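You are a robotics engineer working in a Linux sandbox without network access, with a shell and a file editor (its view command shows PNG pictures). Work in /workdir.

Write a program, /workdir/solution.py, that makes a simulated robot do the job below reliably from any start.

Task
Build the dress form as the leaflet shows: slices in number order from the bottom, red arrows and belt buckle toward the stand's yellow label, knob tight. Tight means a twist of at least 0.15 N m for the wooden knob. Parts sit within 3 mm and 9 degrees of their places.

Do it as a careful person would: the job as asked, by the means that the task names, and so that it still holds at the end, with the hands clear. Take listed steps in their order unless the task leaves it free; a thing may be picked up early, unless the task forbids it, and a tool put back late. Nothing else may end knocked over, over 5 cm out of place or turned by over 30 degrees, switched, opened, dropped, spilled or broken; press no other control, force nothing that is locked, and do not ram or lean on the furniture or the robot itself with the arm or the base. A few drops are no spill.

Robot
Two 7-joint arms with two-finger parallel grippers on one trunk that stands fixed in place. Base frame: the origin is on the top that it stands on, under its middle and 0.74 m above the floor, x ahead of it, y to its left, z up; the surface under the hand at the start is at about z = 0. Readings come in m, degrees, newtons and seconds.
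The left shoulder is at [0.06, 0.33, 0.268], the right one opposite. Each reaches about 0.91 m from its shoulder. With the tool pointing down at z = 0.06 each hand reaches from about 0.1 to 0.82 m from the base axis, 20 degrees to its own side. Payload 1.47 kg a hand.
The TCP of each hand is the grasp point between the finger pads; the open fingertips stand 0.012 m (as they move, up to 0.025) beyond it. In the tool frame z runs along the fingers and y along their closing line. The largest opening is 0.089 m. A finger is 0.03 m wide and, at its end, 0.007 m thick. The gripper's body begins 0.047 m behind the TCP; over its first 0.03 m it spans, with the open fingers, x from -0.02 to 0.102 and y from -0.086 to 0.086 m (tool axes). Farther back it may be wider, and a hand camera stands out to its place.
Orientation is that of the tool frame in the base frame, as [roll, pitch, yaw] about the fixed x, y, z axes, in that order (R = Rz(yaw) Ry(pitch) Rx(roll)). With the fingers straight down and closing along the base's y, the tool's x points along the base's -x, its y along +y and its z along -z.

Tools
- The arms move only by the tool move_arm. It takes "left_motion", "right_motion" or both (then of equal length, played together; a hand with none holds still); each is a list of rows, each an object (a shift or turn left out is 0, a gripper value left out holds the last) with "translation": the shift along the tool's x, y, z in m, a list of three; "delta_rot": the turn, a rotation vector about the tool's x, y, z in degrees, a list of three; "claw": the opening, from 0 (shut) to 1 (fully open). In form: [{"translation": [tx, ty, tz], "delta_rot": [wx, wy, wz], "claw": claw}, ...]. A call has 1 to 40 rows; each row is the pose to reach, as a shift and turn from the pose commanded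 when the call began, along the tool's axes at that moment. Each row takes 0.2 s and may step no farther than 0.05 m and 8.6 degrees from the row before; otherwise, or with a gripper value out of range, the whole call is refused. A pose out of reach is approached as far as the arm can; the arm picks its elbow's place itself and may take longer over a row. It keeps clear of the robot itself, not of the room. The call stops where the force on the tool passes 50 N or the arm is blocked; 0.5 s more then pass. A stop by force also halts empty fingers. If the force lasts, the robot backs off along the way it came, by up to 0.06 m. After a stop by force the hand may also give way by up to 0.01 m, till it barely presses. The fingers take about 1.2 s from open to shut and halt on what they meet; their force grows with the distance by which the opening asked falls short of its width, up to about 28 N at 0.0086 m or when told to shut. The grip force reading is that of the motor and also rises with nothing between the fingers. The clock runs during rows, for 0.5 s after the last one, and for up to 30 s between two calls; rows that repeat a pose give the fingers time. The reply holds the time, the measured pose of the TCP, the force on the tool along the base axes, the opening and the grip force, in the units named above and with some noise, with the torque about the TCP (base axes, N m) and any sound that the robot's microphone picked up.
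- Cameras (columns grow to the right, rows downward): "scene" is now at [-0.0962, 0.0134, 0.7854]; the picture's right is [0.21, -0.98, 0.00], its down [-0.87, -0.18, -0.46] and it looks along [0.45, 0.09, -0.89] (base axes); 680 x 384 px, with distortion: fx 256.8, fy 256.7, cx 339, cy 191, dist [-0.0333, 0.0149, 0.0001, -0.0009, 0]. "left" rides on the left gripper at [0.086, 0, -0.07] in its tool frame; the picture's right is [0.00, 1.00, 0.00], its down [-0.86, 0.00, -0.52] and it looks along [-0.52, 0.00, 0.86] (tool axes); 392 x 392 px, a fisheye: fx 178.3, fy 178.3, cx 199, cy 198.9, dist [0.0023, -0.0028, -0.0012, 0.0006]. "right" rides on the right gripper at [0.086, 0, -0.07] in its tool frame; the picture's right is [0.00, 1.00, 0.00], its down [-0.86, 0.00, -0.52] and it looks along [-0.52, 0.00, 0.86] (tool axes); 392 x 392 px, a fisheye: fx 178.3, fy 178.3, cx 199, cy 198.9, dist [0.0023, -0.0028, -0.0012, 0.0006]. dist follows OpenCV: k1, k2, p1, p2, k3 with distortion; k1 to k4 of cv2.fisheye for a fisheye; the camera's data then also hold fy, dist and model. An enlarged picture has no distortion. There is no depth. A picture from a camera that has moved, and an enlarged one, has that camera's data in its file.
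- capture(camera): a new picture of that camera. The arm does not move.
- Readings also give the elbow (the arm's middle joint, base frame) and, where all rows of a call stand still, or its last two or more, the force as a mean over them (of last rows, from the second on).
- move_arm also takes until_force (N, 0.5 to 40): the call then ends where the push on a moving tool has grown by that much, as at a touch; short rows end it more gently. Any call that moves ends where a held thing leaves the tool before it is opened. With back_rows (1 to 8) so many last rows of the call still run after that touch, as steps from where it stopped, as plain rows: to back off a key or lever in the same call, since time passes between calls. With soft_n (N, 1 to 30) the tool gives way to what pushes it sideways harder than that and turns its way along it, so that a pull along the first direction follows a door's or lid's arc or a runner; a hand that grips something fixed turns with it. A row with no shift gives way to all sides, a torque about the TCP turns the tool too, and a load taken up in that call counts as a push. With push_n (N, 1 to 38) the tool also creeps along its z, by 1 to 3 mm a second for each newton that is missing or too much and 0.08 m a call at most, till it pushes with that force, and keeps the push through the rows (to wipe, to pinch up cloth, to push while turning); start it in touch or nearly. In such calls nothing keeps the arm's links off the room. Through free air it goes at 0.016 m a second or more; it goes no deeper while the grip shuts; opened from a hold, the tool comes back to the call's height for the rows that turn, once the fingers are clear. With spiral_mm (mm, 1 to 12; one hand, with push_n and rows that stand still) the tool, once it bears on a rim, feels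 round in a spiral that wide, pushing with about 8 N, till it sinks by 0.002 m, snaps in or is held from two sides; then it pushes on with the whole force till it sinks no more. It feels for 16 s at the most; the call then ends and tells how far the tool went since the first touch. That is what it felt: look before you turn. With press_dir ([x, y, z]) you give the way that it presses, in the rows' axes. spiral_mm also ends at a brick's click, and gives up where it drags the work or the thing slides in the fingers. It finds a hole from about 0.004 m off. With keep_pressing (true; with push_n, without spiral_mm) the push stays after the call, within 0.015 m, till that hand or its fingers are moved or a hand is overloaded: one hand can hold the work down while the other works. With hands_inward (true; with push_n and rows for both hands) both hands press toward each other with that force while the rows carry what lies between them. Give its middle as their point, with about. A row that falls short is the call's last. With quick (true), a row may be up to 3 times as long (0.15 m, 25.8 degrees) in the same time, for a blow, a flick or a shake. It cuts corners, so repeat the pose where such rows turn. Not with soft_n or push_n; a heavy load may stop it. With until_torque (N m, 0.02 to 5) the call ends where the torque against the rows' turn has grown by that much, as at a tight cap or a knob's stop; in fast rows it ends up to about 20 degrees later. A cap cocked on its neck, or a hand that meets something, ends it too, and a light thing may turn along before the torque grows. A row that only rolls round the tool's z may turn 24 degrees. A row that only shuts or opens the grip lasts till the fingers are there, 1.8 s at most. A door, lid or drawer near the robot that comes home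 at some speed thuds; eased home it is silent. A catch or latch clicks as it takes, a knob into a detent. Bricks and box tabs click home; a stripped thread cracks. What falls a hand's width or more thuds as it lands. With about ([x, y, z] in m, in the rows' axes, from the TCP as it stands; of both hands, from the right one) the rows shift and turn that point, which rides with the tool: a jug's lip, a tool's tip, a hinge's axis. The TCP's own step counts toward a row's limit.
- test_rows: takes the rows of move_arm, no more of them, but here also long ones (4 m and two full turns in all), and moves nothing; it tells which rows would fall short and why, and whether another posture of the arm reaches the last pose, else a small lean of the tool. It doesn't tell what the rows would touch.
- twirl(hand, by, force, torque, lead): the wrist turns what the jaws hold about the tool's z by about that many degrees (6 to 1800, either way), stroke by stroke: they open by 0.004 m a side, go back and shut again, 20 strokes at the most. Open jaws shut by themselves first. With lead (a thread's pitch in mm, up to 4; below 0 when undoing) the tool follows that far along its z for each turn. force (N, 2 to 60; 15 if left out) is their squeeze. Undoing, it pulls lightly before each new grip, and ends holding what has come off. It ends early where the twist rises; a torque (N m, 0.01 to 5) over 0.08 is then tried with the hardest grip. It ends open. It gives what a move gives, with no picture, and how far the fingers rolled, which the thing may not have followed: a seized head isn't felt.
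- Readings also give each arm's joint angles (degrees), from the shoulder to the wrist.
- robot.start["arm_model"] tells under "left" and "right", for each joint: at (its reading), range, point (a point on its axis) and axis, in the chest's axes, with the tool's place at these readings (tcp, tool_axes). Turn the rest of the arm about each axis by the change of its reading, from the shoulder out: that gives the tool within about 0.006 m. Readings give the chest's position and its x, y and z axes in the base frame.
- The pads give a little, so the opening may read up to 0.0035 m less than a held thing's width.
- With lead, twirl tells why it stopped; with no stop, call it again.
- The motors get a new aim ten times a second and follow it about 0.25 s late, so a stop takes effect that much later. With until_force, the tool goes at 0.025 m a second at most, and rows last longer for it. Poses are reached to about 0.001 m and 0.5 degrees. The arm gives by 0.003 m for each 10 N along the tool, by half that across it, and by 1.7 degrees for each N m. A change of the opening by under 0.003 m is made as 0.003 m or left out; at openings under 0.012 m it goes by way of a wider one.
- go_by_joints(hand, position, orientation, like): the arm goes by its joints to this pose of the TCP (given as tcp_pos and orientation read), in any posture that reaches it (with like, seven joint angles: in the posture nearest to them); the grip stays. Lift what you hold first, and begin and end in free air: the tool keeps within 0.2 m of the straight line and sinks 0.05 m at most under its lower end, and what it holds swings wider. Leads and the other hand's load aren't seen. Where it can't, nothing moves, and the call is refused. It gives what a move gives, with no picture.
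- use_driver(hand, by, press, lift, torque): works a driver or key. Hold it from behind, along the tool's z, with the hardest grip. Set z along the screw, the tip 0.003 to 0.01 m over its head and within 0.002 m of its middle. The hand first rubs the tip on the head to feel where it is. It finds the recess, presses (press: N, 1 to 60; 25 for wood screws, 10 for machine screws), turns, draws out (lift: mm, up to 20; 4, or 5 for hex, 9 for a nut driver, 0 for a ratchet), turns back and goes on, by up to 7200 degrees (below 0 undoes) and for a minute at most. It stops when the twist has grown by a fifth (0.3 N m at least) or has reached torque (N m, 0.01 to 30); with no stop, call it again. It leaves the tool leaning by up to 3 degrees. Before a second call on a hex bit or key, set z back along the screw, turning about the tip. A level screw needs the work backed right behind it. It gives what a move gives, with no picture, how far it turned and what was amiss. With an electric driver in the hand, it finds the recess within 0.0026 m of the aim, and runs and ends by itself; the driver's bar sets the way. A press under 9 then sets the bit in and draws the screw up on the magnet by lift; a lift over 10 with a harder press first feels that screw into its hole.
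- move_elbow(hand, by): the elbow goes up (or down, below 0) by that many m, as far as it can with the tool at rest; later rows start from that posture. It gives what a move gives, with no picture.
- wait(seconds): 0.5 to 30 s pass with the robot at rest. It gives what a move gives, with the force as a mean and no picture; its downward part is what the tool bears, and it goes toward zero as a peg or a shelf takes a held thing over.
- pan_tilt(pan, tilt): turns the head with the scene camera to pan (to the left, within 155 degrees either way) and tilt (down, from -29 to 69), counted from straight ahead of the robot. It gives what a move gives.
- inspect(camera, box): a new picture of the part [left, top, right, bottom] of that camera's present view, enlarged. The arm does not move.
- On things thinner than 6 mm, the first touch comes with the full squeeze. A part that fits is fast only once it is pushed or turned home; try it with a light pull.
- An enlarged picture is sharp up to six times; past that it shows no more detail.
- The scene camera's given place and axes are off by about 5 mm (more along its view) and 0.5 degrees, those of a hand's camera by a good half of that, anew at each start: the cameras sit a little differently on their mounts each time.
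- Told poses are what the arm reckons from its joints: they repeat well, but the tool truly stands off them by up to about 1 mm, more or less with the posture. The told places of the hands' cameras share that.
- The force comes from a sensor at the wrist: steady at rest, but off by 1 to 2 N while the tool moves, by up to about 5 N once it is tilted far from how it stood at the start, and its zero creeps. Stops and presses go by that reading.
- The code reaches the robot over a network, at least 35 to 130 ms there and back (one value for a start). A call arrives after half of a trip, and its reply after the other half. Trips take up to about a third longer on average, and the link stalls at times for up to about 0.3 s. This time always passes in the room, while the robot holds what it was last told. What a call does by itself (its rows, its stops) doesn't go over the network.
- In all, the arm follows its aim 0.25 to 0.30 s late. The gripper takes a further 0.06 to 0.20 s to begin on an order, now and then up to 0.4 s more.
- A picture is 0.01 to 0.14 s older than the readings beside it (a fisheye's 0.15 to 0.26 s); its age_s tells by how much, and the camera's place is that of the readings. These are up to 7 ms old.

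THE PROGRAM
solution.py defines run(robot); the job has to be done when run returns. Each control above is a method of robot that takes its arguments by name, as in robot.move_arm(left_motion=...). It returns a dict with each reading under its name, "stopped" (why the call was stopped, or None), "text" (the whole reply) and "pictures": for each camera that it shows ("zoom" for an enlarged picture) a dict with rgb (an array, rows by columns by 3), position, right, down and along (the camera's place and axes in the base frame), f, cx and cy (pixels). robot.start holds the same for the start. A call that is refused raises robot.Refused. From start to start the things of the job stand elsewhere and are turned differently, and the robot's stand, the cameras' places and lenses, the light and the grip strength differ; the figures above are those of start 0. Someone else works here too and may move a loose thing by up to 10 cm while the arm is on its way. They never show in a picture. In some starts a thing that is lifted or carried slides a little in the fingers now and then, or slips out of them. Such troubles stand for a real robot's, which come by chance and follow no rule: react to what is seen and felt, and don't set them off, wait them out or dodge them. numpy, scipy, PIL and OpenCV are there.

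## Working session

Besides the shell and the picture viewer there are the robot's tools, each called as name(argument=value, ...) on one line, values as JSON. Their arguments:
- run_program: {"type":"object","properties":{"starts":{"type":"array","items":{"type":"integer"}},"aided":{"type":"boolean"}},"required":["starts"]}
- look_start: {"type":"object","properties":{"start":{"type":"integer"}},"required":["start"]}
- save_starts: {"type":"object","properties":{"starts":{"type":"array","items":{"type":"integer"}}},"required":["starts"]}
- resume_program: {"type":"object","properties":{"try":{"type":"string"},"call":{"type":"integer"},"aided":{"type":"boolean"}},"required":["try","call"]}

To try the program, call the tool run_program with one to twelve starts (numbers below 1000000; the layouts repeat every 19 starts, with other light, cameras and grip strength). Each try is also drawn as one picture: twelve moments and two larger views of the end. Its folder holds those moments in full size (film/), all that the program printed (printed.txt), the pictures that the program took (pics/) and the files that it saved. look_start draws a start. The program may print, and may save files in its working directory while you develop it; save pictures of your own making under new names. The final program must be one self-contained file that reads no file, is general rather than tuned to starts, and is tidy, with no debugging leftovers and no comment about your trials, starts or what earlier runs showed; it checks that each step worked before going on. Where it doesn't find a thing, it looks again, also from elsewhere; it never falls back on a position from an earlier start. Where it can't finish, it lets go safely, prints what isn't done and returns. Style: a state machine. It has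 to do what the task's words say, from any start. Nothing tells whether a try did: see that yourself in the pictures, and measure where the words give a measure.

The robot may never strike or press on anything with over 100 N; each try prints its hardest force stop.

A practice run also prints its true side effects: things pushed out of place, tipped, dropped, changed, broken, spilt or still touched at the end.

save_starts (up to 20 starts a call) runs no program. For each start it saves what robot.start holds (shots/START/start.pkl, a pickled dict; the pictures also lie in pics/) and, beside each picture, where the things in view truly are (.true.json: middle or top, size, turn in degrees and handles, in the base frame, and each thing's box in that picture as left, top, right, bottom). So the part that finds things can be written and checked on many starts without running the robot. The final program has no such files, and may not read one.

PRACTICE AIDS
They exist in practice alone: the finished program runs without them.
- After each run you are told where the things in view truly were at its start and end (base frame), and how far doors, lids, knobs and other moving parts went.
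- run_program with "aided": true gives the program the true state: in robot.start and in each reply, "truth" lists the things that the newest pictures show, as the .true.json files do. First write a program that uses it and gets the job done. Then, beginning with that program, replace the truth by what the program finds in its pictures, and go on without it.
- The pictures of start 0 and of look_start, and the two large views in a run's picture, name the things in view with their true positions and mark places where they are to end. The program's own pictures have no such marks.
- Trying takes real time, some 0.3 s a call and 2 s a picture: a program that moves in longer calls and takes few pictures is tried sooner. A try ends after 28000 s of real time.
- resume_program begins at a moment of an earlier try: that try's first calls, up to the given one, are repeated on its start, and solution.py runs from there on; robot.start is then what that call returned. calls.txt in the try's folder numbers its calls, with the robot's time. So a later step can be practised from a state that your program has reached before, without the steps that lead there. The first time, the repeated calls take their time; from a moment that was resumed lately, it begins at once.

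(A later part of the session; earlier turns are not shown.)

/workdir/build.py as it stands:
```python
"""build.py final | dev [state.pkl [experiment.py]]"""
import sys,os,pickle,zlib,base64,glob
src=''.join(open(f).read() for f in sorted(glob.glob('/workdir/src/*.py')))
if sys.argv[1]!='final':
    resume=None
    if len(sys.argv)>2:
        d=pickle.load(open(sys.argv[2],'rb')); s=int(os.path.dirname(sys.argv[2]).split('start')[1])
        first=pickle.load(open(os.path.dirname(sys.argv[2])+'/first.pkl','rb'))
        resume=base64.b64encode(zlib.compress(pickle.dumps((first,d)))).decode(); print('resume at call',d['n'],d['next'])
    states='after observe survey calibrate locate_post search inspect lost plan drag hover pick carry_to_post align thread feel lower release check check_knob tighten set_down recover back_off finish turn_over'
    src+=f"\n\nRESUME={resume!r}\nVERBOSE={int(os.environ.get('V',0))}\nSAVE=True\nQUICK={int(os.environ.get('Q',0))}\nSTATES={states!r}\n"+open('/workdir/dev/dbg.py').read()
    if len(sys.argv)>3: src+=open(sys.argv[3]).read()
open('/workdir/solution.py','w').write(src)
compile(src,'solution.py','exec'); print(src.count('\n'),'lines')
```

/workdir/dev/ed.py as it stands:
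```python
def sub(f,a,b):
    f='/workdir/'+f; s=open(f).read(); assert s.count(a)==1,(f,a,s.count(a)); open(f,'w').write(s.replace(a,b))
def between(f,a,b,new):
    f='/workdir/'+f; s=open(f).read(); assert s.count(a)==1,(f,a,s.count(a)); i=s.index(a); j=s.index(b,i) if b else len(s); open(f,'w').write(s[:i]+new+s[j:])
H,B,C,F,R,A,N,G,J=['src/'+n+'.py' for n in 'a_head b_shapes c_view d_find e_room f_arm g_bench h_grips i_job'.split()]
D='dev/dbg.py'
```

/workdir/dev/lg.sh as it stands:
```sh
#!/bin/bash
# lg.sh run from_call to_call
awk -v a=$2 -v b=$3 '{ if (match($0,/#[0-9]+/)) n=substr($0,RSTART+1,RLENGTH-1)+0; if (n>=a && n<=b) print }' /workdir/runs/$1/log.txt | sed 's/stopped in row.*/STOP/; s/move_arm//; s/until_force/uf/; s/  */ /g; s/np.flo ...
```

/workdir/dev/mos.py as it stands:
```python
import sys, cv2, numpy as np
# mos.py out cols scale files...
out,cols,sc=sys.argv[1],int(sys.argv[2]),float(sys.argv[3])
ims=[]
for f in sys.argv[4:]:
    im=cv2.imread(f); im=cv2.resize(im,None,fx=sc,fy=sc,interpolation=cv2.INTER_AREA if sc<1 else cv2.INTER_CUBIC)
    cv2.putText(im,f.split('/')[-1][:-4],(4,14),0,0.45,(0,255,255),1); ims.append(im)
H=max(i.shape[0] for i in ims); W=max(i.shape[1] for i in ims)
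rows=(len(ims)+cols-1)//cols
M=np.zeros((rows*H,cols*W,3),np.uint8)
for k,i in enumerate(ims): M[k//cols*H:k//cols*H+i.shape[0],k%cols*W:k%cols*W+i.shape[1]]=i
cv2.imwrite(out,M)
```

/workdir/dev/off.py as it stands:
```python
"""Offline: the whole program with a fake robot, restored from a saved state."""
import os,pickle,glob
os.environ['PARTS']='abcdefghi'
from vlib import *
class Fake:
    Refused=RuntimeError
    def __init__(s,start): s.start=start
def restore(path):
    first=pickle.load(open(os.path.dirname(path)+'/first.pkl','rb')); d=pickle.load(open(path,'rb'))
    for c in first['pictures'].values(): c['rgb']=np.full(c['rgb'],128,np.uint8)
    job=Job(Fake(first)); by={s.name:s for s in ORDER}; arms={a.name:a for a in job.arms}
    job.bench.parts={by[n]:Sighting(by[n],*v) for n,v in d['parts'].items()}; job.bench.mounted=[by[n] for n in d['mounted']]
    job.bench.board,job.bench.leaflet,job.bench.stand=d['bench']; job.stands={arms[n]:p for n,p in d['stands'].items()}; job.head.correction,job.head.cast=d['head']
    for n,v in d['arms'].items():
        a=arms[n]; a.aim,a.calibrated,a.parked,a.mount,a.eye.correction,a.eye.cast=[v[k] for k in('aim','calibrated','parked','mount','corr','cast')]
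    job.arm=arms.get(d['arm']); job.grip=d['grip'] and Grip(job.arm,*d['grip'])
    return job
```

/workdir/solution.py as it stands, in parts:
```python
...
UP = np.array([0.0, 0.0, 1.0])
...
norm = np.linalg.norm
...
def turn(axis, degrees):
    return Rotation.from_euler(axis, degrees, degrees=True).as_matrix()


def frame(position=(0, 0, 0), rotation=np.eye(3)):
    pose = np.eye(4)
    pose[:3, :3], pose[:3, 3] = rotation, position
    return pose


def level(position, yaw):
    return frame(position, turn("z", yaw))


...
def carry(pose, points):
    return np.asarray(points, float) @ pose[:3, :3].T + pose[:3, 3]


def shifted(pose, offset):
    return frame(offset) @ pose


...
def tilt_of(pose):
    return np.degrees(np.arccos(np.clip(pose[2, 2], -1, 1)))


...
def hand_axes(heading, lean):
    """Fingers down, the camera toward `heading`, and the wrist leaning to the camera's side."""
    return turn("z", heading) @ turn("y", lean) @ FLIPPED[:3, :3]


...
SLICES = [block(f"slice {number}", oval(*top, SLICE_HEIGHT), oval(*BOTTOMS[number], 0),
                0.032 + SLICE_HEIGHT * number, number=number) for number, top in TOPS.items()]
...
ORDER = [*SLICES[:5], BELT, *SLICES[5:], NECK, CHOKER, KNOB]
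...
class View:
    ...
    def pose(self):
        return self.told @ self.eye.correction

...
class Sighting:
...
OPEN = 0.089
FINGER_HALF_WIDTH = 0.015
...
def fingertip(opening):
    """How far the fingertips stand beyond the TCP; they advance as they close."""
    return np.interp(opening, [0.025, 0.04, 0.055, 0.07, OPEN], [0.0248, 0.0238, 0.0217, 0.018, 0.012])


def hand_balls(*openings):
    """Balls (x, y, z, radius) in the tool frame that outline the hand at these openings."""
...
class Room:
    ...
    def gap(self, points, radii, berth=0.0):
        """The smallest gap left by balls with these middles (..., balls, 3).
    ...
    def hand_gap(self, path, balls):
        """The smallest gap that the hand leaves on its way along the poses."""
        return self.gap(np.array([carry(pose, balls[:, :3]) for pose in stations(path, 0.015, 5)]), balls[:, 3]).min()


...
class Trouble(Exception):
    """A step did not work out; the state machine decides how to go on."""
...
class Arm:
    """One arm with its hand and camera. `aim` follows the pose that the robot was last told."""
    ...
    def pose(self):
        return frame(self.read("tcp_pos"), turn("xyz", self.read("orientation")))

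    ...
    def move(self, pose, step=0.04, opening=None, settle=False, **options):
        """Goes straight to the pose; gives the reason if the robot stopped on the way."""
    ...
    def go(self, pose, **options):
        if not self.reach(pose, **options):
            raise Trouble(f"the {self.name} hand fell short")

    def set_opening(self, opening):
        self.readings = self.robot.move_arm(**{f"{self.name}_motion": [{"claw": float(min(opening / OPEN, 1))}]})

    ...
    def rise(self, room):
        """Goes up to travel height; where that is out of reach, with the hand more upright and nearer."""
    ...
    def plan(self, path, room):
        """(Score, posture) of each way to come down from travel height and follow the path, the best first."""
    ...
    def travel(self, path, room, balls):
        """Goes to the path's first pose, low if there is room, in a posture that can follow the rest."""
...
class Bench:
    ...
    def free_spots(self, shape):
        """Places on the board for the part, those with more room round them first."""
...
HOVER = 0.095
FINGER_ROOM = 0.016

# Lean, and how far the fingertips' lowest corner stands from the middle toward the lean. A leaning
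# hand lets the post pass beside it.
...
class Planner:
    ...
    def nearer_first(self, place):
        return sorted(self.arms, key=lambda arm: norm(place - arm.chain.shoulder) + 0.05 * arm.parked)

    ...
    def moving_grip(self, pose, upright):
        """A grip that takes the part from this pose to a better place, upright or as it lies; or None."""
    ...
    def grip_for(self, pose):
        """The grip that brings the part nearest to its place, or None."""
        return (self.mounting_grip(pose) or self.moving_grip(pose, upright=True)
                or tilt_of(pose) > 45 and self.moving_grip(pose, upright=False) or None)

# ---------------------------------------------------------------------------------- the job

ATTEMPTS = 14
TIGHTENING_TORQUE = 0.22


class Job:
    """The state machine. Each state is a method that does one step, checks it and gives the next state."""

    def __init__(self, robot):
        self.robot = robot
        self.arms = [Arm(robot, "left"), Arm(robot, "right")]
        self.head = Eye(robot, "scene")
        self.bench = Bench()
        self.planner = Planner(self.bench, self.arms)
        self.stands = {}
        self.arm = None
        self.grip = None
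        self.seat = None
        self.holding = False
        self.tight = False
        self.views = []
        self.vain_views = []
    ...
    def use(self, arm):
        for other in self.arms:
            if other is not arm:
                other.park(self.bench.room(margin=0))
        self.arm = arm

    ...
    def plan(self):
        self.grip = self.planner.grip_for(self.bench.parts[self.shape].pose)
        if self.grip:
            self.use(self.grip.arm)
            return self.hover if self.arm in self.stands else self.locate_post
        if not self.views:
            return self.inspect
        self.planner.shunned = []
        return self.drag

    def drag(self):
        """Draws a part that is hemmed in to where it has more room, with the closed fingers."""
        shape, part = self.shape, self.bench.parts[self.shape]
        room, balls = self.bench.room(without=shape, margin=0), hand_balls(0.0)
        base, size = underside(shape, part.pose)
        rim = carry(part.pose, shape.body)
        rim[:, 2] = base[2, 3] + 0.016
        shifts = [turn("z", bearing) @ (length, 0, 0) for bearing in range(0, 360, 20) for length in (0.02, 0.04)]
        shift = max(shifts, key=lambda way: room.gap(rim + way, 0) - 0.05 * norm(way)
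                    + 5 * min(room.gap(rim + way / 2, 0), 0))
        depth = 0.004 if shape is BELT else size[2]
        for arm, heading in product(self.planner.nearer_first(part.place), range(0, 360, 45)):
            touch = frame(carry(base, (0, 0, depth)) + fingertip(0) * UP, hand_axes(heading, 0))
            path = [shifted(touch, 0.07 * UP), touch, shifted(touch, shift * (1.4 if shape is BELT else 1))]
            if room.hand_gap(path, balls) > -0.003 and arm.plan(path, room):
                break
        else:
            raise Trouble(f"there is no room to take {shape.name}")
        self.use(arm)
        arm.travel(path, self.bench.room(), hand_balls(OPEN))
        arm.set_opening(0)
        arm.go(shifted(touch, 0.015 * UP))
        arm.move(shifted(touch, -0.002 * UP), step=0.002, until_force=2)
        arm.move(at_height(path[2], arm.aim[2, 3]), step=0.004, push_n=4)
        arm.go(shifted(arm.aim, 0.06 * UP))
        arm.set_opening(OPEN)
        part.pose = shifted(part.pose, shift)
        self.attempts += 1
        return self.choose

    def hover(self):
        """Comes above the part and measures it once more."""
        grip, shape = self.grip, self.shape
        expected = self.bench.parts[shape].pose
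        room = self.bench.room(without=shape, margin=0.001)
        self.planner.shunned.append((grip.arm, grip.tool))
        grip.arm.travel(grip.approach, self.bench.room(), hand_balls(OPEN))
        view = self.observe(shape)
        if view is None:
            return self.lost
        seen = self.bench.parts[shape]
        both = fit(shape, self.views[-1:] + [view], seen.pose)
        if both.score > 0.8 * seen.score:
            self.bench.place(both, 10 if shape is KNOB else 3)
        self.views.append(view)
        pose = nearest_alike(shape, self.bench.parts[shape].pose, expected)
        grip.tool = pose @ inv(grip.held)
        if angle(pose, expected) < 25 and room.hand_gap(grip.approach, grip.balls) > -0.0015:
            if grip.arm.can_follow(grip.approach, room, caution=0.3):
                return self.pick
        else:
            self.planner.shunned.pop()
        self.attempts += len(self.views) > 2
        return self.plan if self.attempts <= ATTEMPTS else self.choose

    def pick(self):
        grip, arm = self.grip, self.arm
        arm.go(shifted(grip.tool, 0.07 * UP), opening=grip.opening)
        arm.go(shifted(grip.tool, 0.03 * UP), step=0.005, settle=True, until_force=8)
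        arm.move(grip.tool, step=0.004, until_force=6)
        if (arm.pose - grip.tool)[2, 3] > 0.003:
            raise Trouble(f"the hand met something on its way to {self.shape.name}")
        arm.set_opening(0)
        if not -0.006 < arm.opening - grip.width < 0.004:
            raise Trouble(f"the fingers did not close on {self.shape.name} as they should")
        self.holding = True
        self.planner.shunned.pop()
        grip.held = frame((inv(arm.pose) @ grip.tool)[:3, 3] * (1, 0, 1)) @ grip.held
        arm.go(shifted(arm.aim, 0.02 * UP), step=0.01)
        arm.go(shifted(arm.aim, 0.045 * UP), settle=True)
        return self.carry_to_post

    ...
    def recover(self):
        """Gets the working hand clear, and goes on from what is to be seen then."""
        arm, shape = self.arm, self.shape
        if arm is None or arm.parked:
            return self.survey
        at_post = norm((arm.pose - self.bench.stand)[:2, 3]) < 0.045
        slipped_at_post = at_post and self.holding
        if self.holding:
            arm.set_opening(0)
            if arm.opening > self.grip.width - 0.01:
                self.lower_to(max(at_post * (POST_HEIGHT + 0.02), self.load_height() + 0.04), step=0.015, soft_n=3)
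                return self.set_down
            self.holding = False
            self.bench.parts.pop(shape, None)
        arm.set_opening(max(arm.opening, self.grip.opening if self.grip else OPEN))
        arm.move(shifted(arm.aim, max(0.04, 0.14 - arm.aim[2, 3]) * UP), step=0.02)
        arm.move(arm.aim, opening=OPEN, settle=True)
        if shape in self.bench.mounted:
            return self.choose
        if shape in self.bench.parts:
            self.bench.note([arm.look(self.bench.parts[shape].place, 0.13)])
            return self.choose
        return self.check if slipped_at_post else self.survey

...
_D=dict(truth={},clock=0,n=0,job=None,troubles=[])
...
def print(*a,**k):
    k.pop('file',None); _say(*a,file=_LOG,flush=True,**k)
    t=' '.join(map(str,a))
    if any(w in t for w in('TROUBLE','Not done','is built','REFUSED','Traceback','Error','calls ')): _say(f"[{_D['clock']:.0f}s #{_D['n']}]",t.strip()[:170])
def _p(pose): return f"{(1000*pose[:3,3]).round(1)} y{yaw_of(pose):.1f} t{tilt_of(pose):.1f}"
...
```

run_program(starts=[0,1,5,8,9,12,16], aided=true)

```text
start 0: the program ran to its end; ended at 215 s after 117 calls; force stops 0; side effects: none; picture: runs/020_start0/film.png
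truly, at the start (base frame, m): dress form stand middle [0.286, 0.07, 0.138], turned -90.0 degrees; hem slice middle [0.298, -0.055, 0.015], turned -81.0 degrees; thigh slice middle [0.393, 0.195, 0.015], turned -104.0 degrees; hip slice middle [0.299, -0.16, 0.015], turned -85.0 degrees; high hip slice middle [0.203, 0.301, 0.015], turned -72.0 degrees; waist slice middle [0.176, 0.027, 0.015], turned 36.0 degrees; rib slice middle [0.247, 0.431, 0.013], turned 176.0 degrees; low bust slice middle [0.389, -0.181, 0.015], turned 67.0 degrees; high bust slice middle [0.166, 0.18, 0.015], turned 99.0 degrees; chest slice middle [0.389, -0.055, 0.015], turned -72.0 degrees; shoulder slice middle [0.296, 0.195, 0.015], turned -97.0 degrees; miniature belt middle [0.3, 0.347, 0.012], turned 161.0 degrees; neck block middle [0.43, 0.4, 0.016], turned 42.0 degrees; miniature choker middle [0.21, -0.247, 0.011], turned 163.0 degrees; wooden knob middle [0.128, -0.081, 0.016], turned 34.0 degrees; dress form leaflet middle [0.551, 0.08, 0.133], turned -91.0 degrees
truly, at the end (base frame, m): dress form stand middle [0.286, 0.07, 0.138], turned -90.0 degrees; hem slice middle [0.208, -0.078, 0.015], turned 32.0 degrees; thigh slice middle [0.393, 0.195, 0.015], turned -104.0 degrees; hip slice middle [0.299, -0.16, 0.015], turned -85.0 degrees; high hip slice middle [0.203, 0.301, 0.015], turned -72.0 degrees; waist slice middle [0.176, 0.027, 0.015], turned 36.0 degrees; rib slice middle [0.247, 0.431, 0.013], turned 176.0 degrees; low bust slice middle [0.389, -0.181, 0.015], turned 67.0 degrees; high bust slice middle [0.166, 0.18, 0.015], turned 99.0 degrees; chest slice middle [0.389, -0.055, 0.015], turned -72.0 degrees; shoulder slice middle [0.296, 0.195, 0.015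], turned -97.0 degrees; miniature belt middle [0.3, 0.347, 0.012], turned 161.0 degrees; neck block middle [0.43, 0.4, 0.016], turned 42.0 degrees; miniature choker middle [0.21, -0.247, 0.011], turned 163.0 degrees; wooden knob middle [0.128, -0.081, 0.016], turned 34.0 degrees; dress form board middle [0.296, 0.07, 0.003], turned -90.0 degrees
[215s #117] READY TO MOUNT is built
[215s #117] calls 117 clock 214.8

start 1: the program ran to its end; ended at 218 s after 125 calls; force stops 0; side effects: none; picture: runs/020_start1/film.png
truly, at the start (base frame, m): dress form stand middle [0.336, -0.03, 0.138], turned -90.0 degrees; hem slice middle [0.446, -0.022, 0.015], turned 87.0 degrees; thigh slice middle [0.443, 0.095, 0.015], turned -104.0 degrees; hip slice middle [0.349, -0.26, 0.015], turned -85.0 degrees; high hip slice middle [0.21, 0.134, 0.015], turned -36.0 degrees; waist slice middle [0.202, -0.24, 0.014], turned -70.0 degrees; rib slice middle [0.218, 0.027, 0.015], turned -48.0 degrees; low bust slice middle [0.437, -0.259, 0.015], turned -104.0 degrees; high bust slice middle [0.307, 0.255, 0.015], turned -29.0 degrees; chest slice middle [0.439, -0.155, 0.015], turned -72.0 degrees; shoulder slice middle [0.346, 0.095, 0.015], turned -97.0 degrees; miniature belt middle [0.44, 0.2, 0.012], turned -98.0 degrees; neck block middle [0.414, 0.307, 0.016], turned 60.0 degrees; miniature choker middle [0.347, -0.394, 0.008], turned 113.0 degrees; wooden knob middle [0.167, -0.145, 0.016], turned 84.0 degrees; dress form leaflet middle [0.6, -0.043, 0.133], turned -90.0 degrees
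truly, at the end (base frame, m): dress form stand middle [0.336, -0.03, 0.138], turned -90.0 degrees; hem slice middle [0.446, -0.022, 0.015], turned 87.0 degrees; thigh slice middle [0.443, 0.095, 0.015], turned -104.0 degrees; hip slice middle [0.349, -0.26, 0.015], turned -85.0 degrees; high hip slice middle [0.21, 0.134, 0.015], turned -36.0 degrees; waist slice middle [0.256, -0.331, 0.015], turned -179.0 degrees; rib slice middle [0.218, 0.027, 0.015], turned -48.0 degrees; low bust slice middle [0.437, -0.259, 0.015], turned -104.0 degrees; high bust slice middle [0.307, 0.255, 0.015], turned -29.0 degrees; chest slice middle [0.439, -0.155, 0.015], turned -72.0 degrees; shoulder slice middle [0.346, 0.095, 0.015], turned -97.0 degrees; miniature belt middle [0.44, 0.2, 0.012], turned -98.0 degrees; neck block middle [0.414, 0.307, 0.016], turned 60.0 degrees; miniature choker middle [0.347, -0.394, 0.008], turned 113.0 degrees; wooden knob middle [0.167, -0.145, 0.016], turned 84.0 degrees; yellow small plug middle [0.209, -0.595, 0.006], turned -90.0 degrees
[117s #67] REFUSED go_by_joints it found no way there; nothing moved
[182s #109] REFUSED go_by_joints it found no way there; nothing moved
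[218s #125] READY TO MOUNT is built
[218s #125] calls 125 clock 218.2

start 5: the program ran to its end; ended at 220 s after 120 calls; force stops 0; side effects: none; picture: runs/020_start5/film.png
truly, at the start (base frame, m): dress form stand middle [0.336, -0.08, 0.138], turned -90.0 degrees; hem slice middle [0.348, -0.205, 0.015], turned -81.0 degrees; thigh slice middle [0.443, 0.045, 0.015], turned -104.0 degrees; hip slice middle [0.349, -0.31, 0.015], turned -85.0 degrees; high hip slice middle [0.253, 0.151, 0.015], turned -72.0 degrees; waist slice middle [0.27, -0.416, 0.015], turned 177.0 degrees; rib slice middle [0.212, 0.015, 0.015], turned 73.0 degrees; low bust slice middle [0.437, -0.309, 0.015], turned -104.0 degrees; high bust slice middle [0.342, 0.15, 0.015], turned -85.0 degrees; chest slice middle [0.439, -0.205, 0.015], turned -72.0 degrees; shoulder slice middle [0.346, 0.045, 0.015], turned -97.0 degrees; miniature belt middle [0.44, 0.15, 0.012], turned -98.0 degrees; neck block middle [0.367, 0.278, 0.014], turned 75.0 degrees; miniature choker middle [0.303, -0.478, 0.005], turned 133.0 degrees; wooden knob middle [0.434, -0.407, 0.022], turned 78.0 degrees; dress form leaflet middle [0.609, 0.011, 0.133], turned -90.0 degrees
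truly, at the end (base frame, m): dress form stand middle [0.336, -0.08, 0.138], turned -90.0 degrees; hem slice middle [0.348, -0.205, 0.015], turned -81.0 degrees; thigh slice middle [0.443, 0.045, 0.015], turned -104.0 degrees; hip slice middle [0.349, -0.31, 0.015], turned -85.0 degrees; high hip slice middle [0.253, 0.151, 0.015], turned -72.0 degrees; waist slice middle [0.27, -0.416, 0.015], turned 177.0 degrees; rib slice middle [0.212, 0.015, 0.015], turned 73.0 degrees; low bust slice middle [0.437, -0.309, 0.015], turned -104.0 degrees; high bust slice middle [0.342, 0.15, 0.015], turned -85.0 degrees; chest slice middle [0.439, -0.205, 0.015], turned -72.0 degrees; shoulder slice middle [0.252, -0.262, 0.015], turned 119.0 degrees; miniature belt middle [0.44, 0.15, 0.012], turned -98.0 degrees; neck block middle [0.367, 0.278, 0.014], turned 75.0 degrees; miniature choker middle [0.303, -0.478, 0.005], turned 133.0 degrees; wooden knob middle [0.434, -0.407, 0.022], turned 78.0 degrees; dress form board middle [0.346, -0.08, 0.003], turned -90.0 degrees
[220s #120] READY TO MOUNT is built
[220s #120] calls 120 clock 220.1

start 8: the program ran to its end; ended at 256 s after 147 calls; force stops 0; side effects: none; picture: runs/020_start8/film.png
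truly, at the start (base frame, m): dress form stand middle [0.336, -0.08, 0.138], turned -90.0 degrees; hem slice middle [0.348, -0.205, 0.015], turned -81.0 degrees; thigh slice middle [0.443, 0.045, 0.015], turned -104.0 degrees; hip slice middle [0.349, -0.31, 0.015], turned -85.0 degrees; high hip slice middle [0.217, -0.089, 0.015], turned 141.0 degrees; waist slice middle [0.207, -0.207, 0.015], turned -114.0 degrees; rib slice middle [0.25, 0.045, 0.015], turned -81.0 degrees; low bust slice middle [0.433, -0.339, 0.015], turned -108.0 degrees; high bust slice middle [0.342, 0.15, 0.015], turned -85.0 degrees; chest slice middle [0.439, -0.205, 0.015], turned -72.0 degrees; shoulder slice middle [0.346, 0.045, 0.015], turned -97.0 degrees; miniature belt middle [0.44, 0.15, 0.012], turned -98.0 degrees; neck block middle [0.361, 0.25, 0.016], turned -124.0 degrees; miniature choker middle [0.083, -0.217, 0.005], turned -142.0 degrees; wooden knob middle [0.266, -0.405, 0.022], turned 35.0 degrees; dress form board middle [0.346, -0.08, 0.003], turned -90.0 degrees
truly, at the end (base frame, m): dress form stand middle [0.336, -0.08, 0.138], turned -90.0 degrees; hem slice middle [0.348, -0.205, 0.015], turned -81.0 degrees; thigh slice middle [0.443, 0.045, 0.015], turned -104.0 degrees; hip slice middle [0.349, -0.31, 0.015], turned -85.0 degrees; high hip slice middle [0.217, -0.089, 0.015], turned 141.0 degrees; waist slice middle [0.207, -0.207, 0.015], turned -114.0 degrees; rib slice middle [0.25, 0.045, 0.015], turned -81.0 degrees; low bust slice middle [0.26, -0.291, 0.015], turned 42.0 degrees; high bust slice middle [0.293, 0.203, 0.015], turned -84.0 degrees; chest slice middle [0.439, -0.205, 0.015], turned -72.0 degrees; shoulder slice middle [0.346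, 0.045, 0.015], turned -97.0 degrees; miniature belt middle [0.44, 0.15, 0.012], turned -98.0 degrees; neck block middle [0.361, 0.25, 0.016], turned -124.0 degrees; miniature choker middle [0.083, -0.217, 0.005], turned -142.0 degrees; wooden knob middle [0.266, -0.405, 0.022], turned 35.0 degrees; dress form board middle [0.346, -0.08, 0.003], turned -90.0 degrees
[20s #18] TROUBLE slice 8 is not where it was
[256s #146] READY TO MOUNT is built
[256s #146] calls 146 clock 255.7

start 9: the program ran to its end; ended at 114 s after 58 calls; force stops 0; side effects: none; picture: runs/020_start9/film.png
truly, at the start (base frame, m): dress form stand middle [0.336, -0.08, 0.138], turned -90.0 degrees; hem slice middle [0.348, -0.205, 0.015], turned -81.0 degrees; thigh slice middle [0.437, 0.077, 0.015], turned 95.0 degrees; hip slice middle [0.349, -0.31, 0.015], turned -85.0 degrees; high hip slice middle [0.231, 0.033, 0.015], turned 173.0 degrees; waist slice middle [0.209, -0.167, 0.015], turned 4.0 degrees; rib slice middle [0.232, -0.064, 0.015], turned -89.0 degrees; low bust slice middle [0.437, -0.309, 0.015], turned -104.0 degrees; high bust slice middle [0.342, 0.15, 0.015], turned -85.0 degrees; chest slice middle [0.439, -0.205, 0.015], turned -72.0 degrees; shoulder slice middle [0.346, 0.045, 0.015], turned -97.0 degrees; miniature belt middle [0.295, 0.253, 0.012], turned 86.0 degrees; neck block middle [0.494, 0.221, 0.014], turned 109.0 degrees; miniature choker middle [0.295, -0.418, 0.011], turned -101.0 degrees; wooden knob middle [0.128, -0.228, 0.016], turned 175.0 degrees; dress form board middle [0.346, -0.08, 0.003], turned -90.0 degrees
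truly, at the end (base frame, m): dress form stand middle [0.336, -0.08, 0.138], turned -90.0 degrees; hem slice middle [0.348, -0.205, 0.015], turned -81.0 degrees; thigh slice middle [0.437, 0.077, 0.015], turned 95.0 degrees; hip slice middle [0.349, -0.31, 0.015], turned -85.0 degrees; high hip slice middle [0.231, 0.033, 0.015], turned 173.0 degrees; waist slice middle [0.209, -0.167, 0.015], turned 4.0 degrees; rib slice middle [0.232, -0.064, 0.015], turned -89.0 degrees; low bust slice middle [0.437, -0.309, 0.015], turned -104.0 degrees; high bust slice middle [0.342, 0.15, 0.015], turned -85.0 degrees; chest slice middle [0.439, -0.205, 0.015], turned -72.0 degrees; shoulder slice middle [0.346, 0.045, 0.015], turned -97.0 degrees; miniature belt middle [0.295, 0.253, 0.012], turned 86.0 degrees; neck block middle [0.494, 0.221, 0.014], turned 109.0 degrees; miniature choker middle [0.295, -0.418, 0.011], turned -101.0 degrees; wooden knob middle [0.128, -0.228, 0.016], turned 175.0 degrees; blue denim shorts middle [0.381, 0.456, 0.033], its own corners (two of the hem, then the upper outer ends) [[0.454, 0.517, 0.001], [0.337, 0.502, 0.001], [0.33, 0.436, 0.003], [0.503, 0.391, 0.006]], the middle of its top edge [0.341, 0.36, 0.001], 24% lying open
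[114s #58] calls 58 clock 113.5

start 12: the program ran to its end; ended at 141 s after 77 calls; force stops 0; side effects: none; picture: runs/020_start12/film.png
truly, at the start (base frame, m): dress form stand middle [0.286, -0.03, 0.138], turned -90.0 degrees; hem slice middle [0.298, -0.155, 0.015], turned -81.0 degrees; thigh slice middle [0.393, 0.095, 0.015], turned -104.0 degrees; hip slice middle [0.299, -0.26, 0.015], turned -85.0 degrees; high hip slice middle [0.192, 0.126, 0.015], turned 162.0 degrees; waist slice middle [0.148, -0.144, 0.014], turned -31.0 degrees; rib slice middle [0.146, 0.012, 0.013], turned -44.0 degrees; low bust slice middle [0.387, -0.259, 0.015], turned -104.0 degrees; high bust slice middle [0.292, 0.2, 0.015], turned -85.0 degrees; chest slice middle [0.389, -0.155, 0.015], turned -72.0 degrees; shoulder slice middle [0.296, 0.095, 0.015], turned -97.0 degrees; miniature belt middle [0.295, 0.325, 0.011], turned 145.0 degrees; neck block middle [0.418, 0.287, 0.016], turned -25.0 degrees; miniature choker middle [0.364, -0.348, 0.011], turned 34.0 degrees; wooden knob middle [0.212, -0.366, 0.022], turned 49.0 degrees; dress form leaflet middle [0.554, 0.023, 0.133], turned -92.0 degrees
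truly, at the end (base frame, m): dress form stand middle [0.286, -0.03, 0.138], turned -90.0 degrees; hem slice middle [0.298, -0.155, 0.015], turned -81.0 degrees; thigh slice middle [0.393, 0.095, 0.015], turned -104.0 degrees; hip slice middle [0.299, -0.26, 0.015], turned -85.0 degrees; high hip slice middle [0.192, 0.126, 0.015], turned 162.0 degrees; waist slice middle [0.148, -0.144, 0.014], turned -31.0 degrees; rib slice middle [0.146, 0.012, 0.013], turned -44.0 degrees; low bust slice middle [0.387, -0.259, 0.015], turned -104.0 degrees; high bust slice middle [0.292, 0.2, 0.015], turned -85.0 degrees; chest slice middle [0.389, -0.155, 0.015], turned -72.0 degrees; shoulder slice middle [0.296, 0.095, 0.015], turned -97.0 degrees; miniature belt middle [0.295, 0.325, 0.011], turned 145.0 degrees; neck block middle [0.418, 0.287, 0.016], turned -25.0 degrees; miniature choker middle [0.364, -0.348, 0.011], turned 34.0 degrees; wooden knob middle [0.212, -0.366, 0.022], turned 49.0 degrees; dress form board middle [0.296, -0.03, 0.003], turned -90.0 degrees
[123s #64] TROUBLE there is no room to take slice 3
[140s #76] READY TO MOUNT is built
[140s #76] calls 76 clock 140.3

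start 16: the program ran to its end; ended at 119 s after 67 calls; force stops 0; side effects: none; picture: runs/020_start16/film.png
truly, at the start (base frame, m): dress form stand middle [0.336, -0.03, 0.138], turned -90.0 degrees; hem slice middle [0.348, -0.155, 0.015], turned -81.0 degrees; thigh slice middle [0.443, 0.095, 0.015], turned -104.0 degrees; hip slice middle [0.349, -0.26, 0.015], turned -85.0 degrees; high hip slice middle [0.216, 0.201, 0.015], turned -173.0 degrees; waist slice middle [0.201, -0.196, 0.014], turned 148.0 degrees; rib slice middle [0.25, 0.095, 0.015], turned -81.0 degrees; low bust slice middle [0.437, -0.259, 0.015], turned -104.0 degrees; high bust slice middle [0.342, 0.2, 0.015], turned -85.0 degrees; chest slice middle [0.439, -0.155, 0.015], turned -72.0 degrees; shoulder slice middle [0.346, 0.095, 0.015], turned -97.0 degrees; miniature belt middle [0.464, 0.291, 0.012], turned 95.0 degrees; neck block middle [0.307, 0.275, 0.016], turned -75.0 degrees; miniature choker middle [0.402, -0.428, 0.005], turned -32.0 degrees; wooden knob middle [0.29, -0.421, 0.016], turned 51.0 degrees; dress form leaflet middle [0.602, -0.04, 0.133], turned -92.0 degrees
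truly, at the end (base frame, m): dress form stand middle [0.338, -0.03, 0.138], turned -90.0 degrees; hem slice middle [0.349, -0.155, 0.015], turned -81.0 degrees; thigh slice middle [0.446, 0.094, 0.015], turned -104.0 degrees; hip slice middle [0.35, -0.26, 0.015], turned -85.0 degrees; high hip slice middle [0.219, 0.202, 0.015], turned -174.0 degrees; waist slice middle [0.201, -0.195, 0.014], turned 148.0 degrees; rib slice middle [0.252, 0.095, 0.015], turned -81.0 degrees; low bust slice middle [0.438, -0.259, 0.015], turned -104.0 degrees; high bust slice middle [0.345, 0.2, 0.015], turned -85.0 degrees; chest slice middle [0.44, -0.156, 0.015], turned -72.0 degrees; shoulder slice middle [0.348, 0.095, 0.015], turned -97.0 degrees; miniature belt middle [0.487, 0.294, 0.011], turned 95.0 degrees; neck block middle [0.31, 0.275, 0.016], turned -75.0 degrees; miniature choker middle [0.402, -0.428, 0.005], turned -32.0 degrees; wooden knob middle [0.29, -0.421, 0.016], turned 51.0 degrees; blue denim shorts middle [0.381, 0.506, 0.033], its own corners (two of the hem, then the upper outer ends) [[0.454, 0.567, 0.001], [0.337, 0.552, 0.001], [0.33, 0.486, 0.003], [0.503, 0.441, 0.006]], the middle of its top edge [0.341, 0.41, 0.001], 24% lying open
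[119s #67] READY TO MOUNT is built
[119s #67] calls 67 clock 118.7
```

```bash
cd /workdir; for s in 1 8; do bash dev/lg.sh 020_start$s 50 200 130 | grep -v "^ [a-z]* [0-9]* *q\|^ [a-z]* q"; done; tail -5 runs/020_start9/log.txt; tail -12 runs/020_start16/log.txt | cut -c1-170; python dev/mos.py view/a.png 8 0.5 $(for s in 0 1 5 8; do ls runs/020_start$s/pics/*zoom.png | tail -4; done)
```

```text
 #52 locate_post stand q0.43 [336.2 -28.5 6. ] y-90.8 t0.0 moved [-1.6 0.6 -0. ] [ 0. 0. -1.1] ERR [ 0.2 1.5 -0. ] y-1 t0
[90s #52] inspect slice 5 a0
 #56 observe True q0.89 [ 205.7 -238.6 5.6] y-70.0 t15.2 ERR [1.3 1.3 0.3] y0 t15
[104s #59] pick slice 5 a0
 #61 right {'uf': 8} F[0.2, -0.2, 0.0] T[0.03, 0.02, 0.0] w0.0548 
 #62 right {'uf': 6} F[0.3, -0.5, -0.1] T[0.04, 0.02, 0.01] w0.0548 
 width 0.0392 expected 0.039
[115s #65] set_down slice 5 a0
 REFUSED go_by_joints it found no way there; nothing moved
 #72 right {'uf': 4} F[0.4, -0.3, -0.2] T[0.02, 0.01, -0.05] w0.0392 load [ 250.9 -346.9 43.1] y-90.6 t62.0 
 laid [ 251.3 -331.9 6. ] y-90.8 t0.0
[135s #77] survey slice 5 a1
 stand [336.2 -28.5 6. ] y-90.8 t0.0 missing ['slice 1']
[141s #90] inspect slice 5 a1
 #93 observe True q0.75 [ 248.9 -325.3 24.3] y0.0 t180.0 ERR [-0.1 0.7 0.3] y89 t180
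[151s #93] plan slice 5 a1
 grip right lean 38 head -89
[151s #93] hover slice 5 a1
 #97 observe True q0.75 [ 249.6 -325.9 24.7] y0.0 t180.0 ERR [0.6 0.1 0.7] y89 t180
[161s #97] plan slice 5 a1
 grip right lean 38 head 92
[161s #97] hover slice 5 a1
 #101 observe True q0.75 [ 249.7 -324.2 24.3] y0.0 t180.0 ERR [0.7 1.8 0.3] y89 t180
 final [ 249.6 -324.8 23.7] y0.0 t180.0 q0.75 ERR [ 0.6 1.2 -0.3] y89 t180
[170s #101] pick slice 5 a1
 #103 right {'uf': 8} F[0.1, -0.4, 0.0] T[0.04, 0.02, 0.01] w0.0548 
 #104 right {'uf': 6} F[0.2, -0.3, 0.0] T[0.04, 0.02, -0.01] w0.0548 
 width 0.0388 expected 0.039
[180s #107] carry_to_post slice 5 a1
[180s #107] set_down slice 5 a1
 REFUSED go_by_joints it found no way there; nothing moved
 #113 right {'uf': 4} F[-0.4, -0.2, -0.3] T[0.02, 0.0, -0.02] w0.0388 load [ 235.9 -331.7 42.8] y179.1 t61.9 
 laid [ 251.3 -331.9 6. ] y179.2 t0.0
[199s #117] inspect slice 5 a2
 #121 observe True q0.91 [ 256.1 -330.6 6.8] y-178.9 t0.0 ERR [0.1 0.4 0.8] y0 t0
[210s #121] plan slice 5 a2
 grip right lean 38 head 1
[210s #121] hover slice 5 a2
 #125 observe True q0.88 [ 257.6 -330.3 6.1] y-179.1 t0.0 ERR [1.6 0.7 0.1] y-0 t0
 final [ 256.9 -330.4 5.5] y-179.5 t0.0 q0.91 ERR [ 0.9 0.6 -0.5] y-1 t0
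READY TO MOUNT is built
exit
calls 125 clock 218.2
 #51 observe True q0.84 [ 346. -203.6 5.5] y-81.1 t0.0 ERR [-0.1 1.7 -0.5] y-0 t0
 #53 observe True q0.87 [ 343.2 -205.3 5.5] y-81.9 t0.0 ERR [-2.8 0. -0.5] y-1 t0
 #53 calibrate slice 1 q0.99 [ 346.5 -203.9 5.8] y-81.3 t0.1 moved [-0.9 3.4 -0.2] [-0. 0.1 0.7] ERR [ 0.4 1.4 -0.2] y-0 t0
 correction [ 0.2 1.4 -5.3]
[88s #53] locate_post slice 1 a1
 #59 locate_post stand q0.47 [335.9 -79.3 6. ] y-91.6 t0.0 moved [-0.4 0.8 -0. ] [ 0. 0. -1.4] ERR [-0.1 0.7 -0. ] y-2 t0
[98s #59] inspect slice 7 a1
 #63 observe True q0.97 [ 438.1 -339. 5.8] y-108.7 t0.0 ERR [ 1.3 1.3 -0.2] y-1 t0
[116s #66] pick slice 7 a1
 #68 right {'uf': 8} F[0.1, 0.3, -0.3] T[-0.01, 0.01, 0.02] w0.0742 
 #69 right {'uf': 6} F[0.3, 0.2, -0.1] T[-0.03, 0.03, 0.03] w0.0742 
 width 0.0576 expected 0.0576
[127s #72] set_down slice 7 a1
 #77 right {'uf': 4} F[-0.2, 0.4, 0.3] T[-0.06, -0.03, 0.02] w0.0576 load [ 236.8 -331. 43.4] y-31.6 t61.9 STOP
 laid [ 254.1 -342.1 6. ] y-31.6 t0.0
[145s #82] survey slice 7 a2
 stand [335.9 -79.3 6. ] y-91.6 t0.0 missing []
[153s #95] inspect slice 7 a2
 #98 observe True q0.75 [ 257.2 -350. 23.8] y0.0 t180.0 ERR [ 1.1 0.6 -0.2] y27 t180
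[163s #98] plan slice 7 a2
 grip right lean 25 head -27
[163s #98] hover slice 7 a2
 #102 observe True q0.75 [ 255.6 -349. 23.7] y0.0 t180.0 ERR [-0.5 1.6 -0.3] y27 t180
 final [ 256.6 -349.8 25. ] y0.0 t180.0 q0.63 ERR [0.5 0.7 1. ] y27 t180
[173s #102] pick slice 7 a2
 #104 right {'uf': 8} F[-0.2, 0.0, 0.2] T[-0.02, -0.03, -0.01] w0.0742 
 #105 right {'uf': 6} F[-0.3, 0.2, 0.0] T[-0.04, -0.04, 0.0] w0.0742 
 width 0.0515 expected 0.0576
[184s #108] carry_to_post slice 7 a2
[184s #108] set_down slice 7 a2
 #111 right {'uf': 4} F[-0.4, -0.5, 0.5] T[-0.01, 0.0, 0.0] w0.0515 load [ 251.7 -285.6 33.2] y-125.5 t179.9 STOP
 laid [ 251.9 -285.6 24. ] y0.0 t180.0
[193s #115] inspect slice 7 a3
 #119 observe True q0.75 [ 253.6 -281.8 23.7] y0.0 t180.0 ERR [ 0.6 0.7 -0.3] y30 t180
[202s #119] plan slice 7 a3
 grip right lean 33 head -30
[202s #119] hover slice 7 a3
 #123 observe True q0.75 [ 252.3 -280.7 23.8] y0.0 t180.0 ERR [-0.7 1.8 -0.2] y30 t180
 final [ 253.1 -281.7 24.7] y0.0 t180.0 q0.65 ERR [0.1 0.7 0.7] y30 t180
[211s #123] pick slice 7 a3
 #125 right {'uf': 8} F[-0.4, 0.4, -0.1] T[-0.06, -0.04, 0.01] w0.0734 
 #126 right {'uf': 6} F[-0.1, 0.2, -0.1] T[-0.04, -0.01, 0.01] w0.0734 
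 width 0.0547 expected 0.0576
[222s #129] carry_to_post slice 7 a3
[222s #129] set_down slice 7 a3
 #134 right {'uf': 4} F[0.2, 0.2, 0.0] T[0.05, 0.01, -0.02] w0.0547 load [ 253.2 -301.8 51.8] y88.5 t62.1 
 laid [ 253.9 -282.1 6. ] y88.4 t0.0
[239s #138] inspect slice 7 a4
 #142 observe True q0.96 [ 257.9 -287.2 5.5] y42.0 t0.0 ERR [ 0.5 0.8 -0.5] y0 t0
[247s #142] plan slice 7 a4
 grip right lean 35 head 42
[247s #142] hover slice 7 a4
 #146 observe True q0.96 [ 257. -287.7 6.1] y41.9 t0.0 ERR [-0.3 0.3 0.1] y-0 t0
 final [ 257.3 -287.5 6.4] y42.2 t0.0 q0.97 ERR [-0.1 0.6 0.4] y0 t0
READY TO MOUNT is built
exit
calls 146 clock 255.7
[102s #54] inspect neck a0
   #58 observe True q0.96 [490.5 220.7   5.6] y110.0 t20.6 ERR [ 0.  -0.3  1. ] y1 t21
no grip for the experiment
exit
calls 58 clock 113.5
   #61 move_arm left {'push_n': 4} F[-0.2, 0.1, 0.7] T[0.01, 0.05, -0.01] w0.0  
[113s #63] inspect belt a1
   #65 observe True q0.92 [483.6 293.2   5.1] y94.0 t11.6 ERR [-2.3 -0.5 -0.1] y-1 t11
[115s #65] plan belt a1
   grip left lean 37 head -94
[115s #65] hover belt a1
   #67 observe True q0.94 [483.3 293.5   4.1] y94.9 t11.3 ERR [-2.5 -0.2 -1. ] y-0 t11
   buckle [(np.float32(0.4), np.float32(0.19)), (np.float32(0.58), np.float32(0.04))]
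   final [483.2 293.1   4.6] y94.2 t12.1 q0.94 ERR [-2.6 -0.5 -0.5] y-1 t11
READY TO MOUNT is built
exit
calls 67 clock 118.7
```

View /workdir/view/a.png

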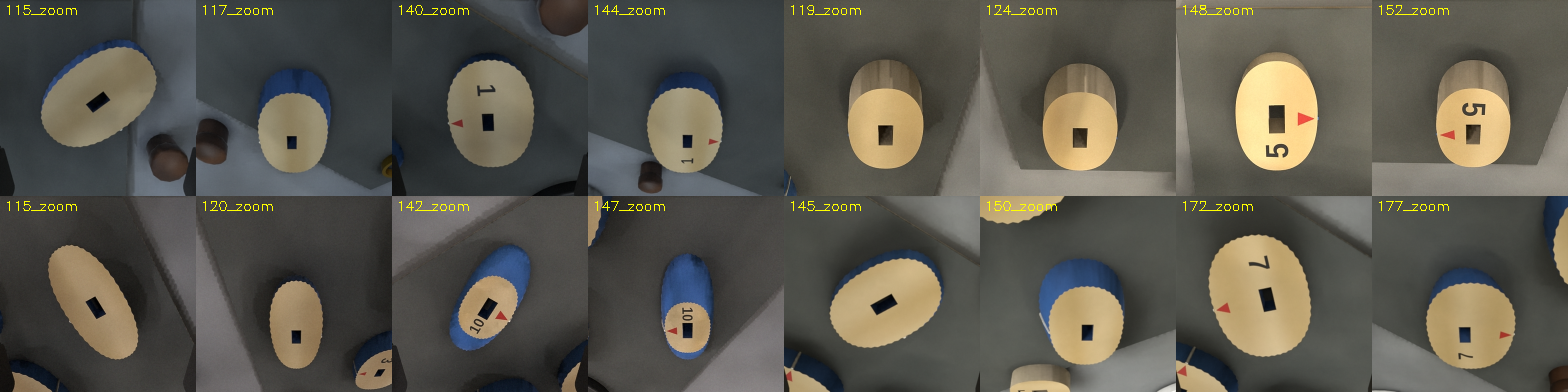

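```bash
cd /workdir; python - <<'E'
import sys; sys.path.insert(0,'dev')
from ed import *
sub(G,'''                or tilt_of(pose) > 45 and self.moving_grip(pose, upright=False) or None)
''','''                or tilt_of(pose) > 45 and self.moving_grip(pose, upright=False) or None)

    def nudge_for(self, pose):
        """An arm and a way for its closed fingers to push the part toward a free spot; or None."""
        shape, balls = self.bench.due, hand_balls(0.0)
        crowded, room = self.bench.room(margin=0.002), self.bench.room(without=shape, margin=0.001)
        body, middle, spots = carry(pose, shape.body), carry(pose, shape.middle), self.bench.free_spots(shape)
        ways = {bearing: turn("z", bearing)[:, 0] for bearing in range(0, 360, 20)}
        for bearing in sorted(ways, key=lambda key: min(norm(middle + NUDGE * ways[key] - spot) for spot in spots)):
            way = ways[bearing]
            gaps = [room.gap(body + 0.004 * UP + share * NUDGE * way, 0) for share in np.linspace(0, 1, 6)]
            if min(gaps) < min(gaps[0], 0) - 0.001:
                continue
            behind = middle - way * (((middle - body) @ way).max() + 0.021)
            for arm, lift, lean, side in product(self.nearer_first(middle), (0.004, 0.012), (0, -25, 25, -45),
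                                                 (90, 270, 0, 180)):
                axes = hand_axes(bearing + side, lean)
                z = body[:, 2].min() + lift + FINGER_HALF_WIDTH * abs(axes[2, 0])
                start = frame(np.append(behind[:2], z) - fingertip(0) * axes[:, 2], axes)
                path = [shifted(start, HOVER * UP), start, shifted(start, (NUDGE + 0.01) * way)]
                if crowded.hand_gap(path[:2], balls) > 0 and room.hand_gap(path, balls) > 0 and arm.plan(path, room):
                    return arm, path
        return None
''')
sub(G,"FINGER_ROOM = 0.016\n","FINGER_ROOM = 0.016\nNUDGE = 0.05\n")
between(J,"    def drag(self)","    def hover(",'''    def nudge(self):
        """Pushes a part that is hemmed in to where it has more room."""
        part = self.bench.parts[self.shape]
        way = self.planner.nudge_for(part.pose)
        if way is None:
            raise Trouble(f"there is no room to take {self.shape.name}")
        arm, (above, start, end) = way
        self.use(arm)
        arm.travel([above, start, end], self.bench.room(), hand_balls(OPEN))
        arm.set_opening(0)
        arm.go(start, step=0.005, until_force=6)
        if arm.move(end, step=0.004, until_force=4):
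            self.stands.clear()
        part.pose = shifted(part.pose, 0.8 * (arm.aim - start)[:3, 3])
        arm.go(between(arm.aim, start, 0.2))
        arm.go(shifted(arm.aim, HOVER * UP))
        arm.set_opening(OPEN)
        self.attempts += 1
        return self.choose

''')
sub(J,"return self.drag","return self.nudge")
sub(J,"if not -0.006 < arm.opening - grip.width < 0.004:","if not -0.01 < arm.opening - grip.width < 0.004:")
sub(J,"if arm.opening > self.grip.width - 0.01:","if arm.opening > self.grip.width - 0.012:")
sub('build.py'," drag "," nudge ")
E
cat > dev/x_drop.py <<'E'


import random as _random
_travel=Arm.travel
def _x_travel(self,path,room,balls):
    job=_D['job']
    _rng=_D.setdefault('rng',_random.Random(int(1e4*job.robot.start['left_tcp_pos'][0])))
    if job.holding and job.shape not in _D.setdefault('dropped',[]) and norm((path[0]-job.bench.stand)[:2,3])<0.05:
        _D['dropped'].append(job.shape); kind=_rng.choice(['post','post','rise','none'] if job.shape.number else ['post','rise'])
        if kind=='rise': self.rise(room); self.move(shifted(self.aim,0.25*_rng.random()*(path[0]-self.aim)[:3,3]*(1,1,0)))
        elif kind=='post':
            back=(self.aim-path[0])[:3,3]*(1,1,0); _travel(self,path,room,balls)
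            self.move(shifted(self.aim,_rng.choice([0,0.01,0.03,0.06,0.1])*back/norm(back)+0.04*_rng.random()*UP))
        if kind!='none':
            print('   DROP',kind,_p(self.pose@job.grip.held)); self.set_opening(job.grip.width+0.005); raise Trouble('dropped on purpose '+kind+' '+job.shape.name)
    return _travel(self,path,room,balls)
Arm.travel=_x_travel
E
Q=1 python build.py dev && cat dev/x_drop.py >> solution.py; cat > dev/p4.py <<'E'
from off import *
import time
job=restore('/workdir/runs/019_start13/state_241.pkl'); b=job.bench; sh=b.due; print(sh.name,len(b.mounted))
sh=SLICES[6]; b.mounted=ORDER[:ORDER.index(sh)]; b.parts={k:v for k,v in b.parts.items() if k not in b.mounted}
for r,z in ((0.09,0.006),(0.11,0.006),(0.045,0.02)):
  for ang in (0,90,180,270):
    for dy in (90,45,0):
        P=level(b.stand[:3,3]*(1,1,0)+turn('z',ang)@((r+(0.012 if dy==0 and z<0.01 else 0)),0,z),ang+dy); b.parts[sh]=Sighting(sh,P,1)
        t=time.time(); g=job.planner.grip_for(P); n=None if g else job.planner.nudge_for(P)
        print(r,ang,dy,'grip' if g else n and ('nudge',n[0].name,round(180-tilt_of(n[1][0])),(n[1][2]-n[1][1])[:2,3].round(2)),round(time.time()-t,1))
E
cd dev; python p4.py
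```

```text
1798 lines
slice 3 2
0.09 0 90 grip 0.5
0.09 0 45 grip 0.4
0.09 0 0 grip 0.5
0.09 90 90 None 2.3
0.09 90 45 grip 0.5
0.09 90 0 None 2.2
0.09 180 90 grip 0.5
0.09 180 45 grip 0.2
0.09 180 0 grip 0.6
0.09 270 90 grip 0.4
0.09 270 45 grip 0.2
0.09 270 0 grip 0.2
0.11 0 90 grip 0.2
0.11 0 45 grip 0.6
0.11 0 0 grip 0.5
0.11 90 90 grip 0.8
0.11 90 45 grip 0.7
0.11 90 0 None 2.7
0.11 180 90 grip 0.2
0.11 180 45 grip 0.6
0.11 180 0 grip 0.5
0.11 270 90 grip 0.2
0.11 270 45 grip 0.2
0.11 270 0 grip 0.2
0.045 0 90 grip 0.7
0.045 0 45 ('nudge', 'left', 45, array([ 0.01, -0.06])) 0.6
0.045 0 0 grip 0.4
0.045 90 90 None 1.4
0.045 90 45 None 2.0
0.045 90 0 None 1.1
0.045 180 90 grip 0.4
0.045 180 45 ('nudge', 'left', 25, array([-0.01,  0.06])) 0.5
0.045 180 0 grip 0.1
0.045 270 90 grip 0.4
0.045 270 45 None 1.3
0.045 270 0 None 2.4
```

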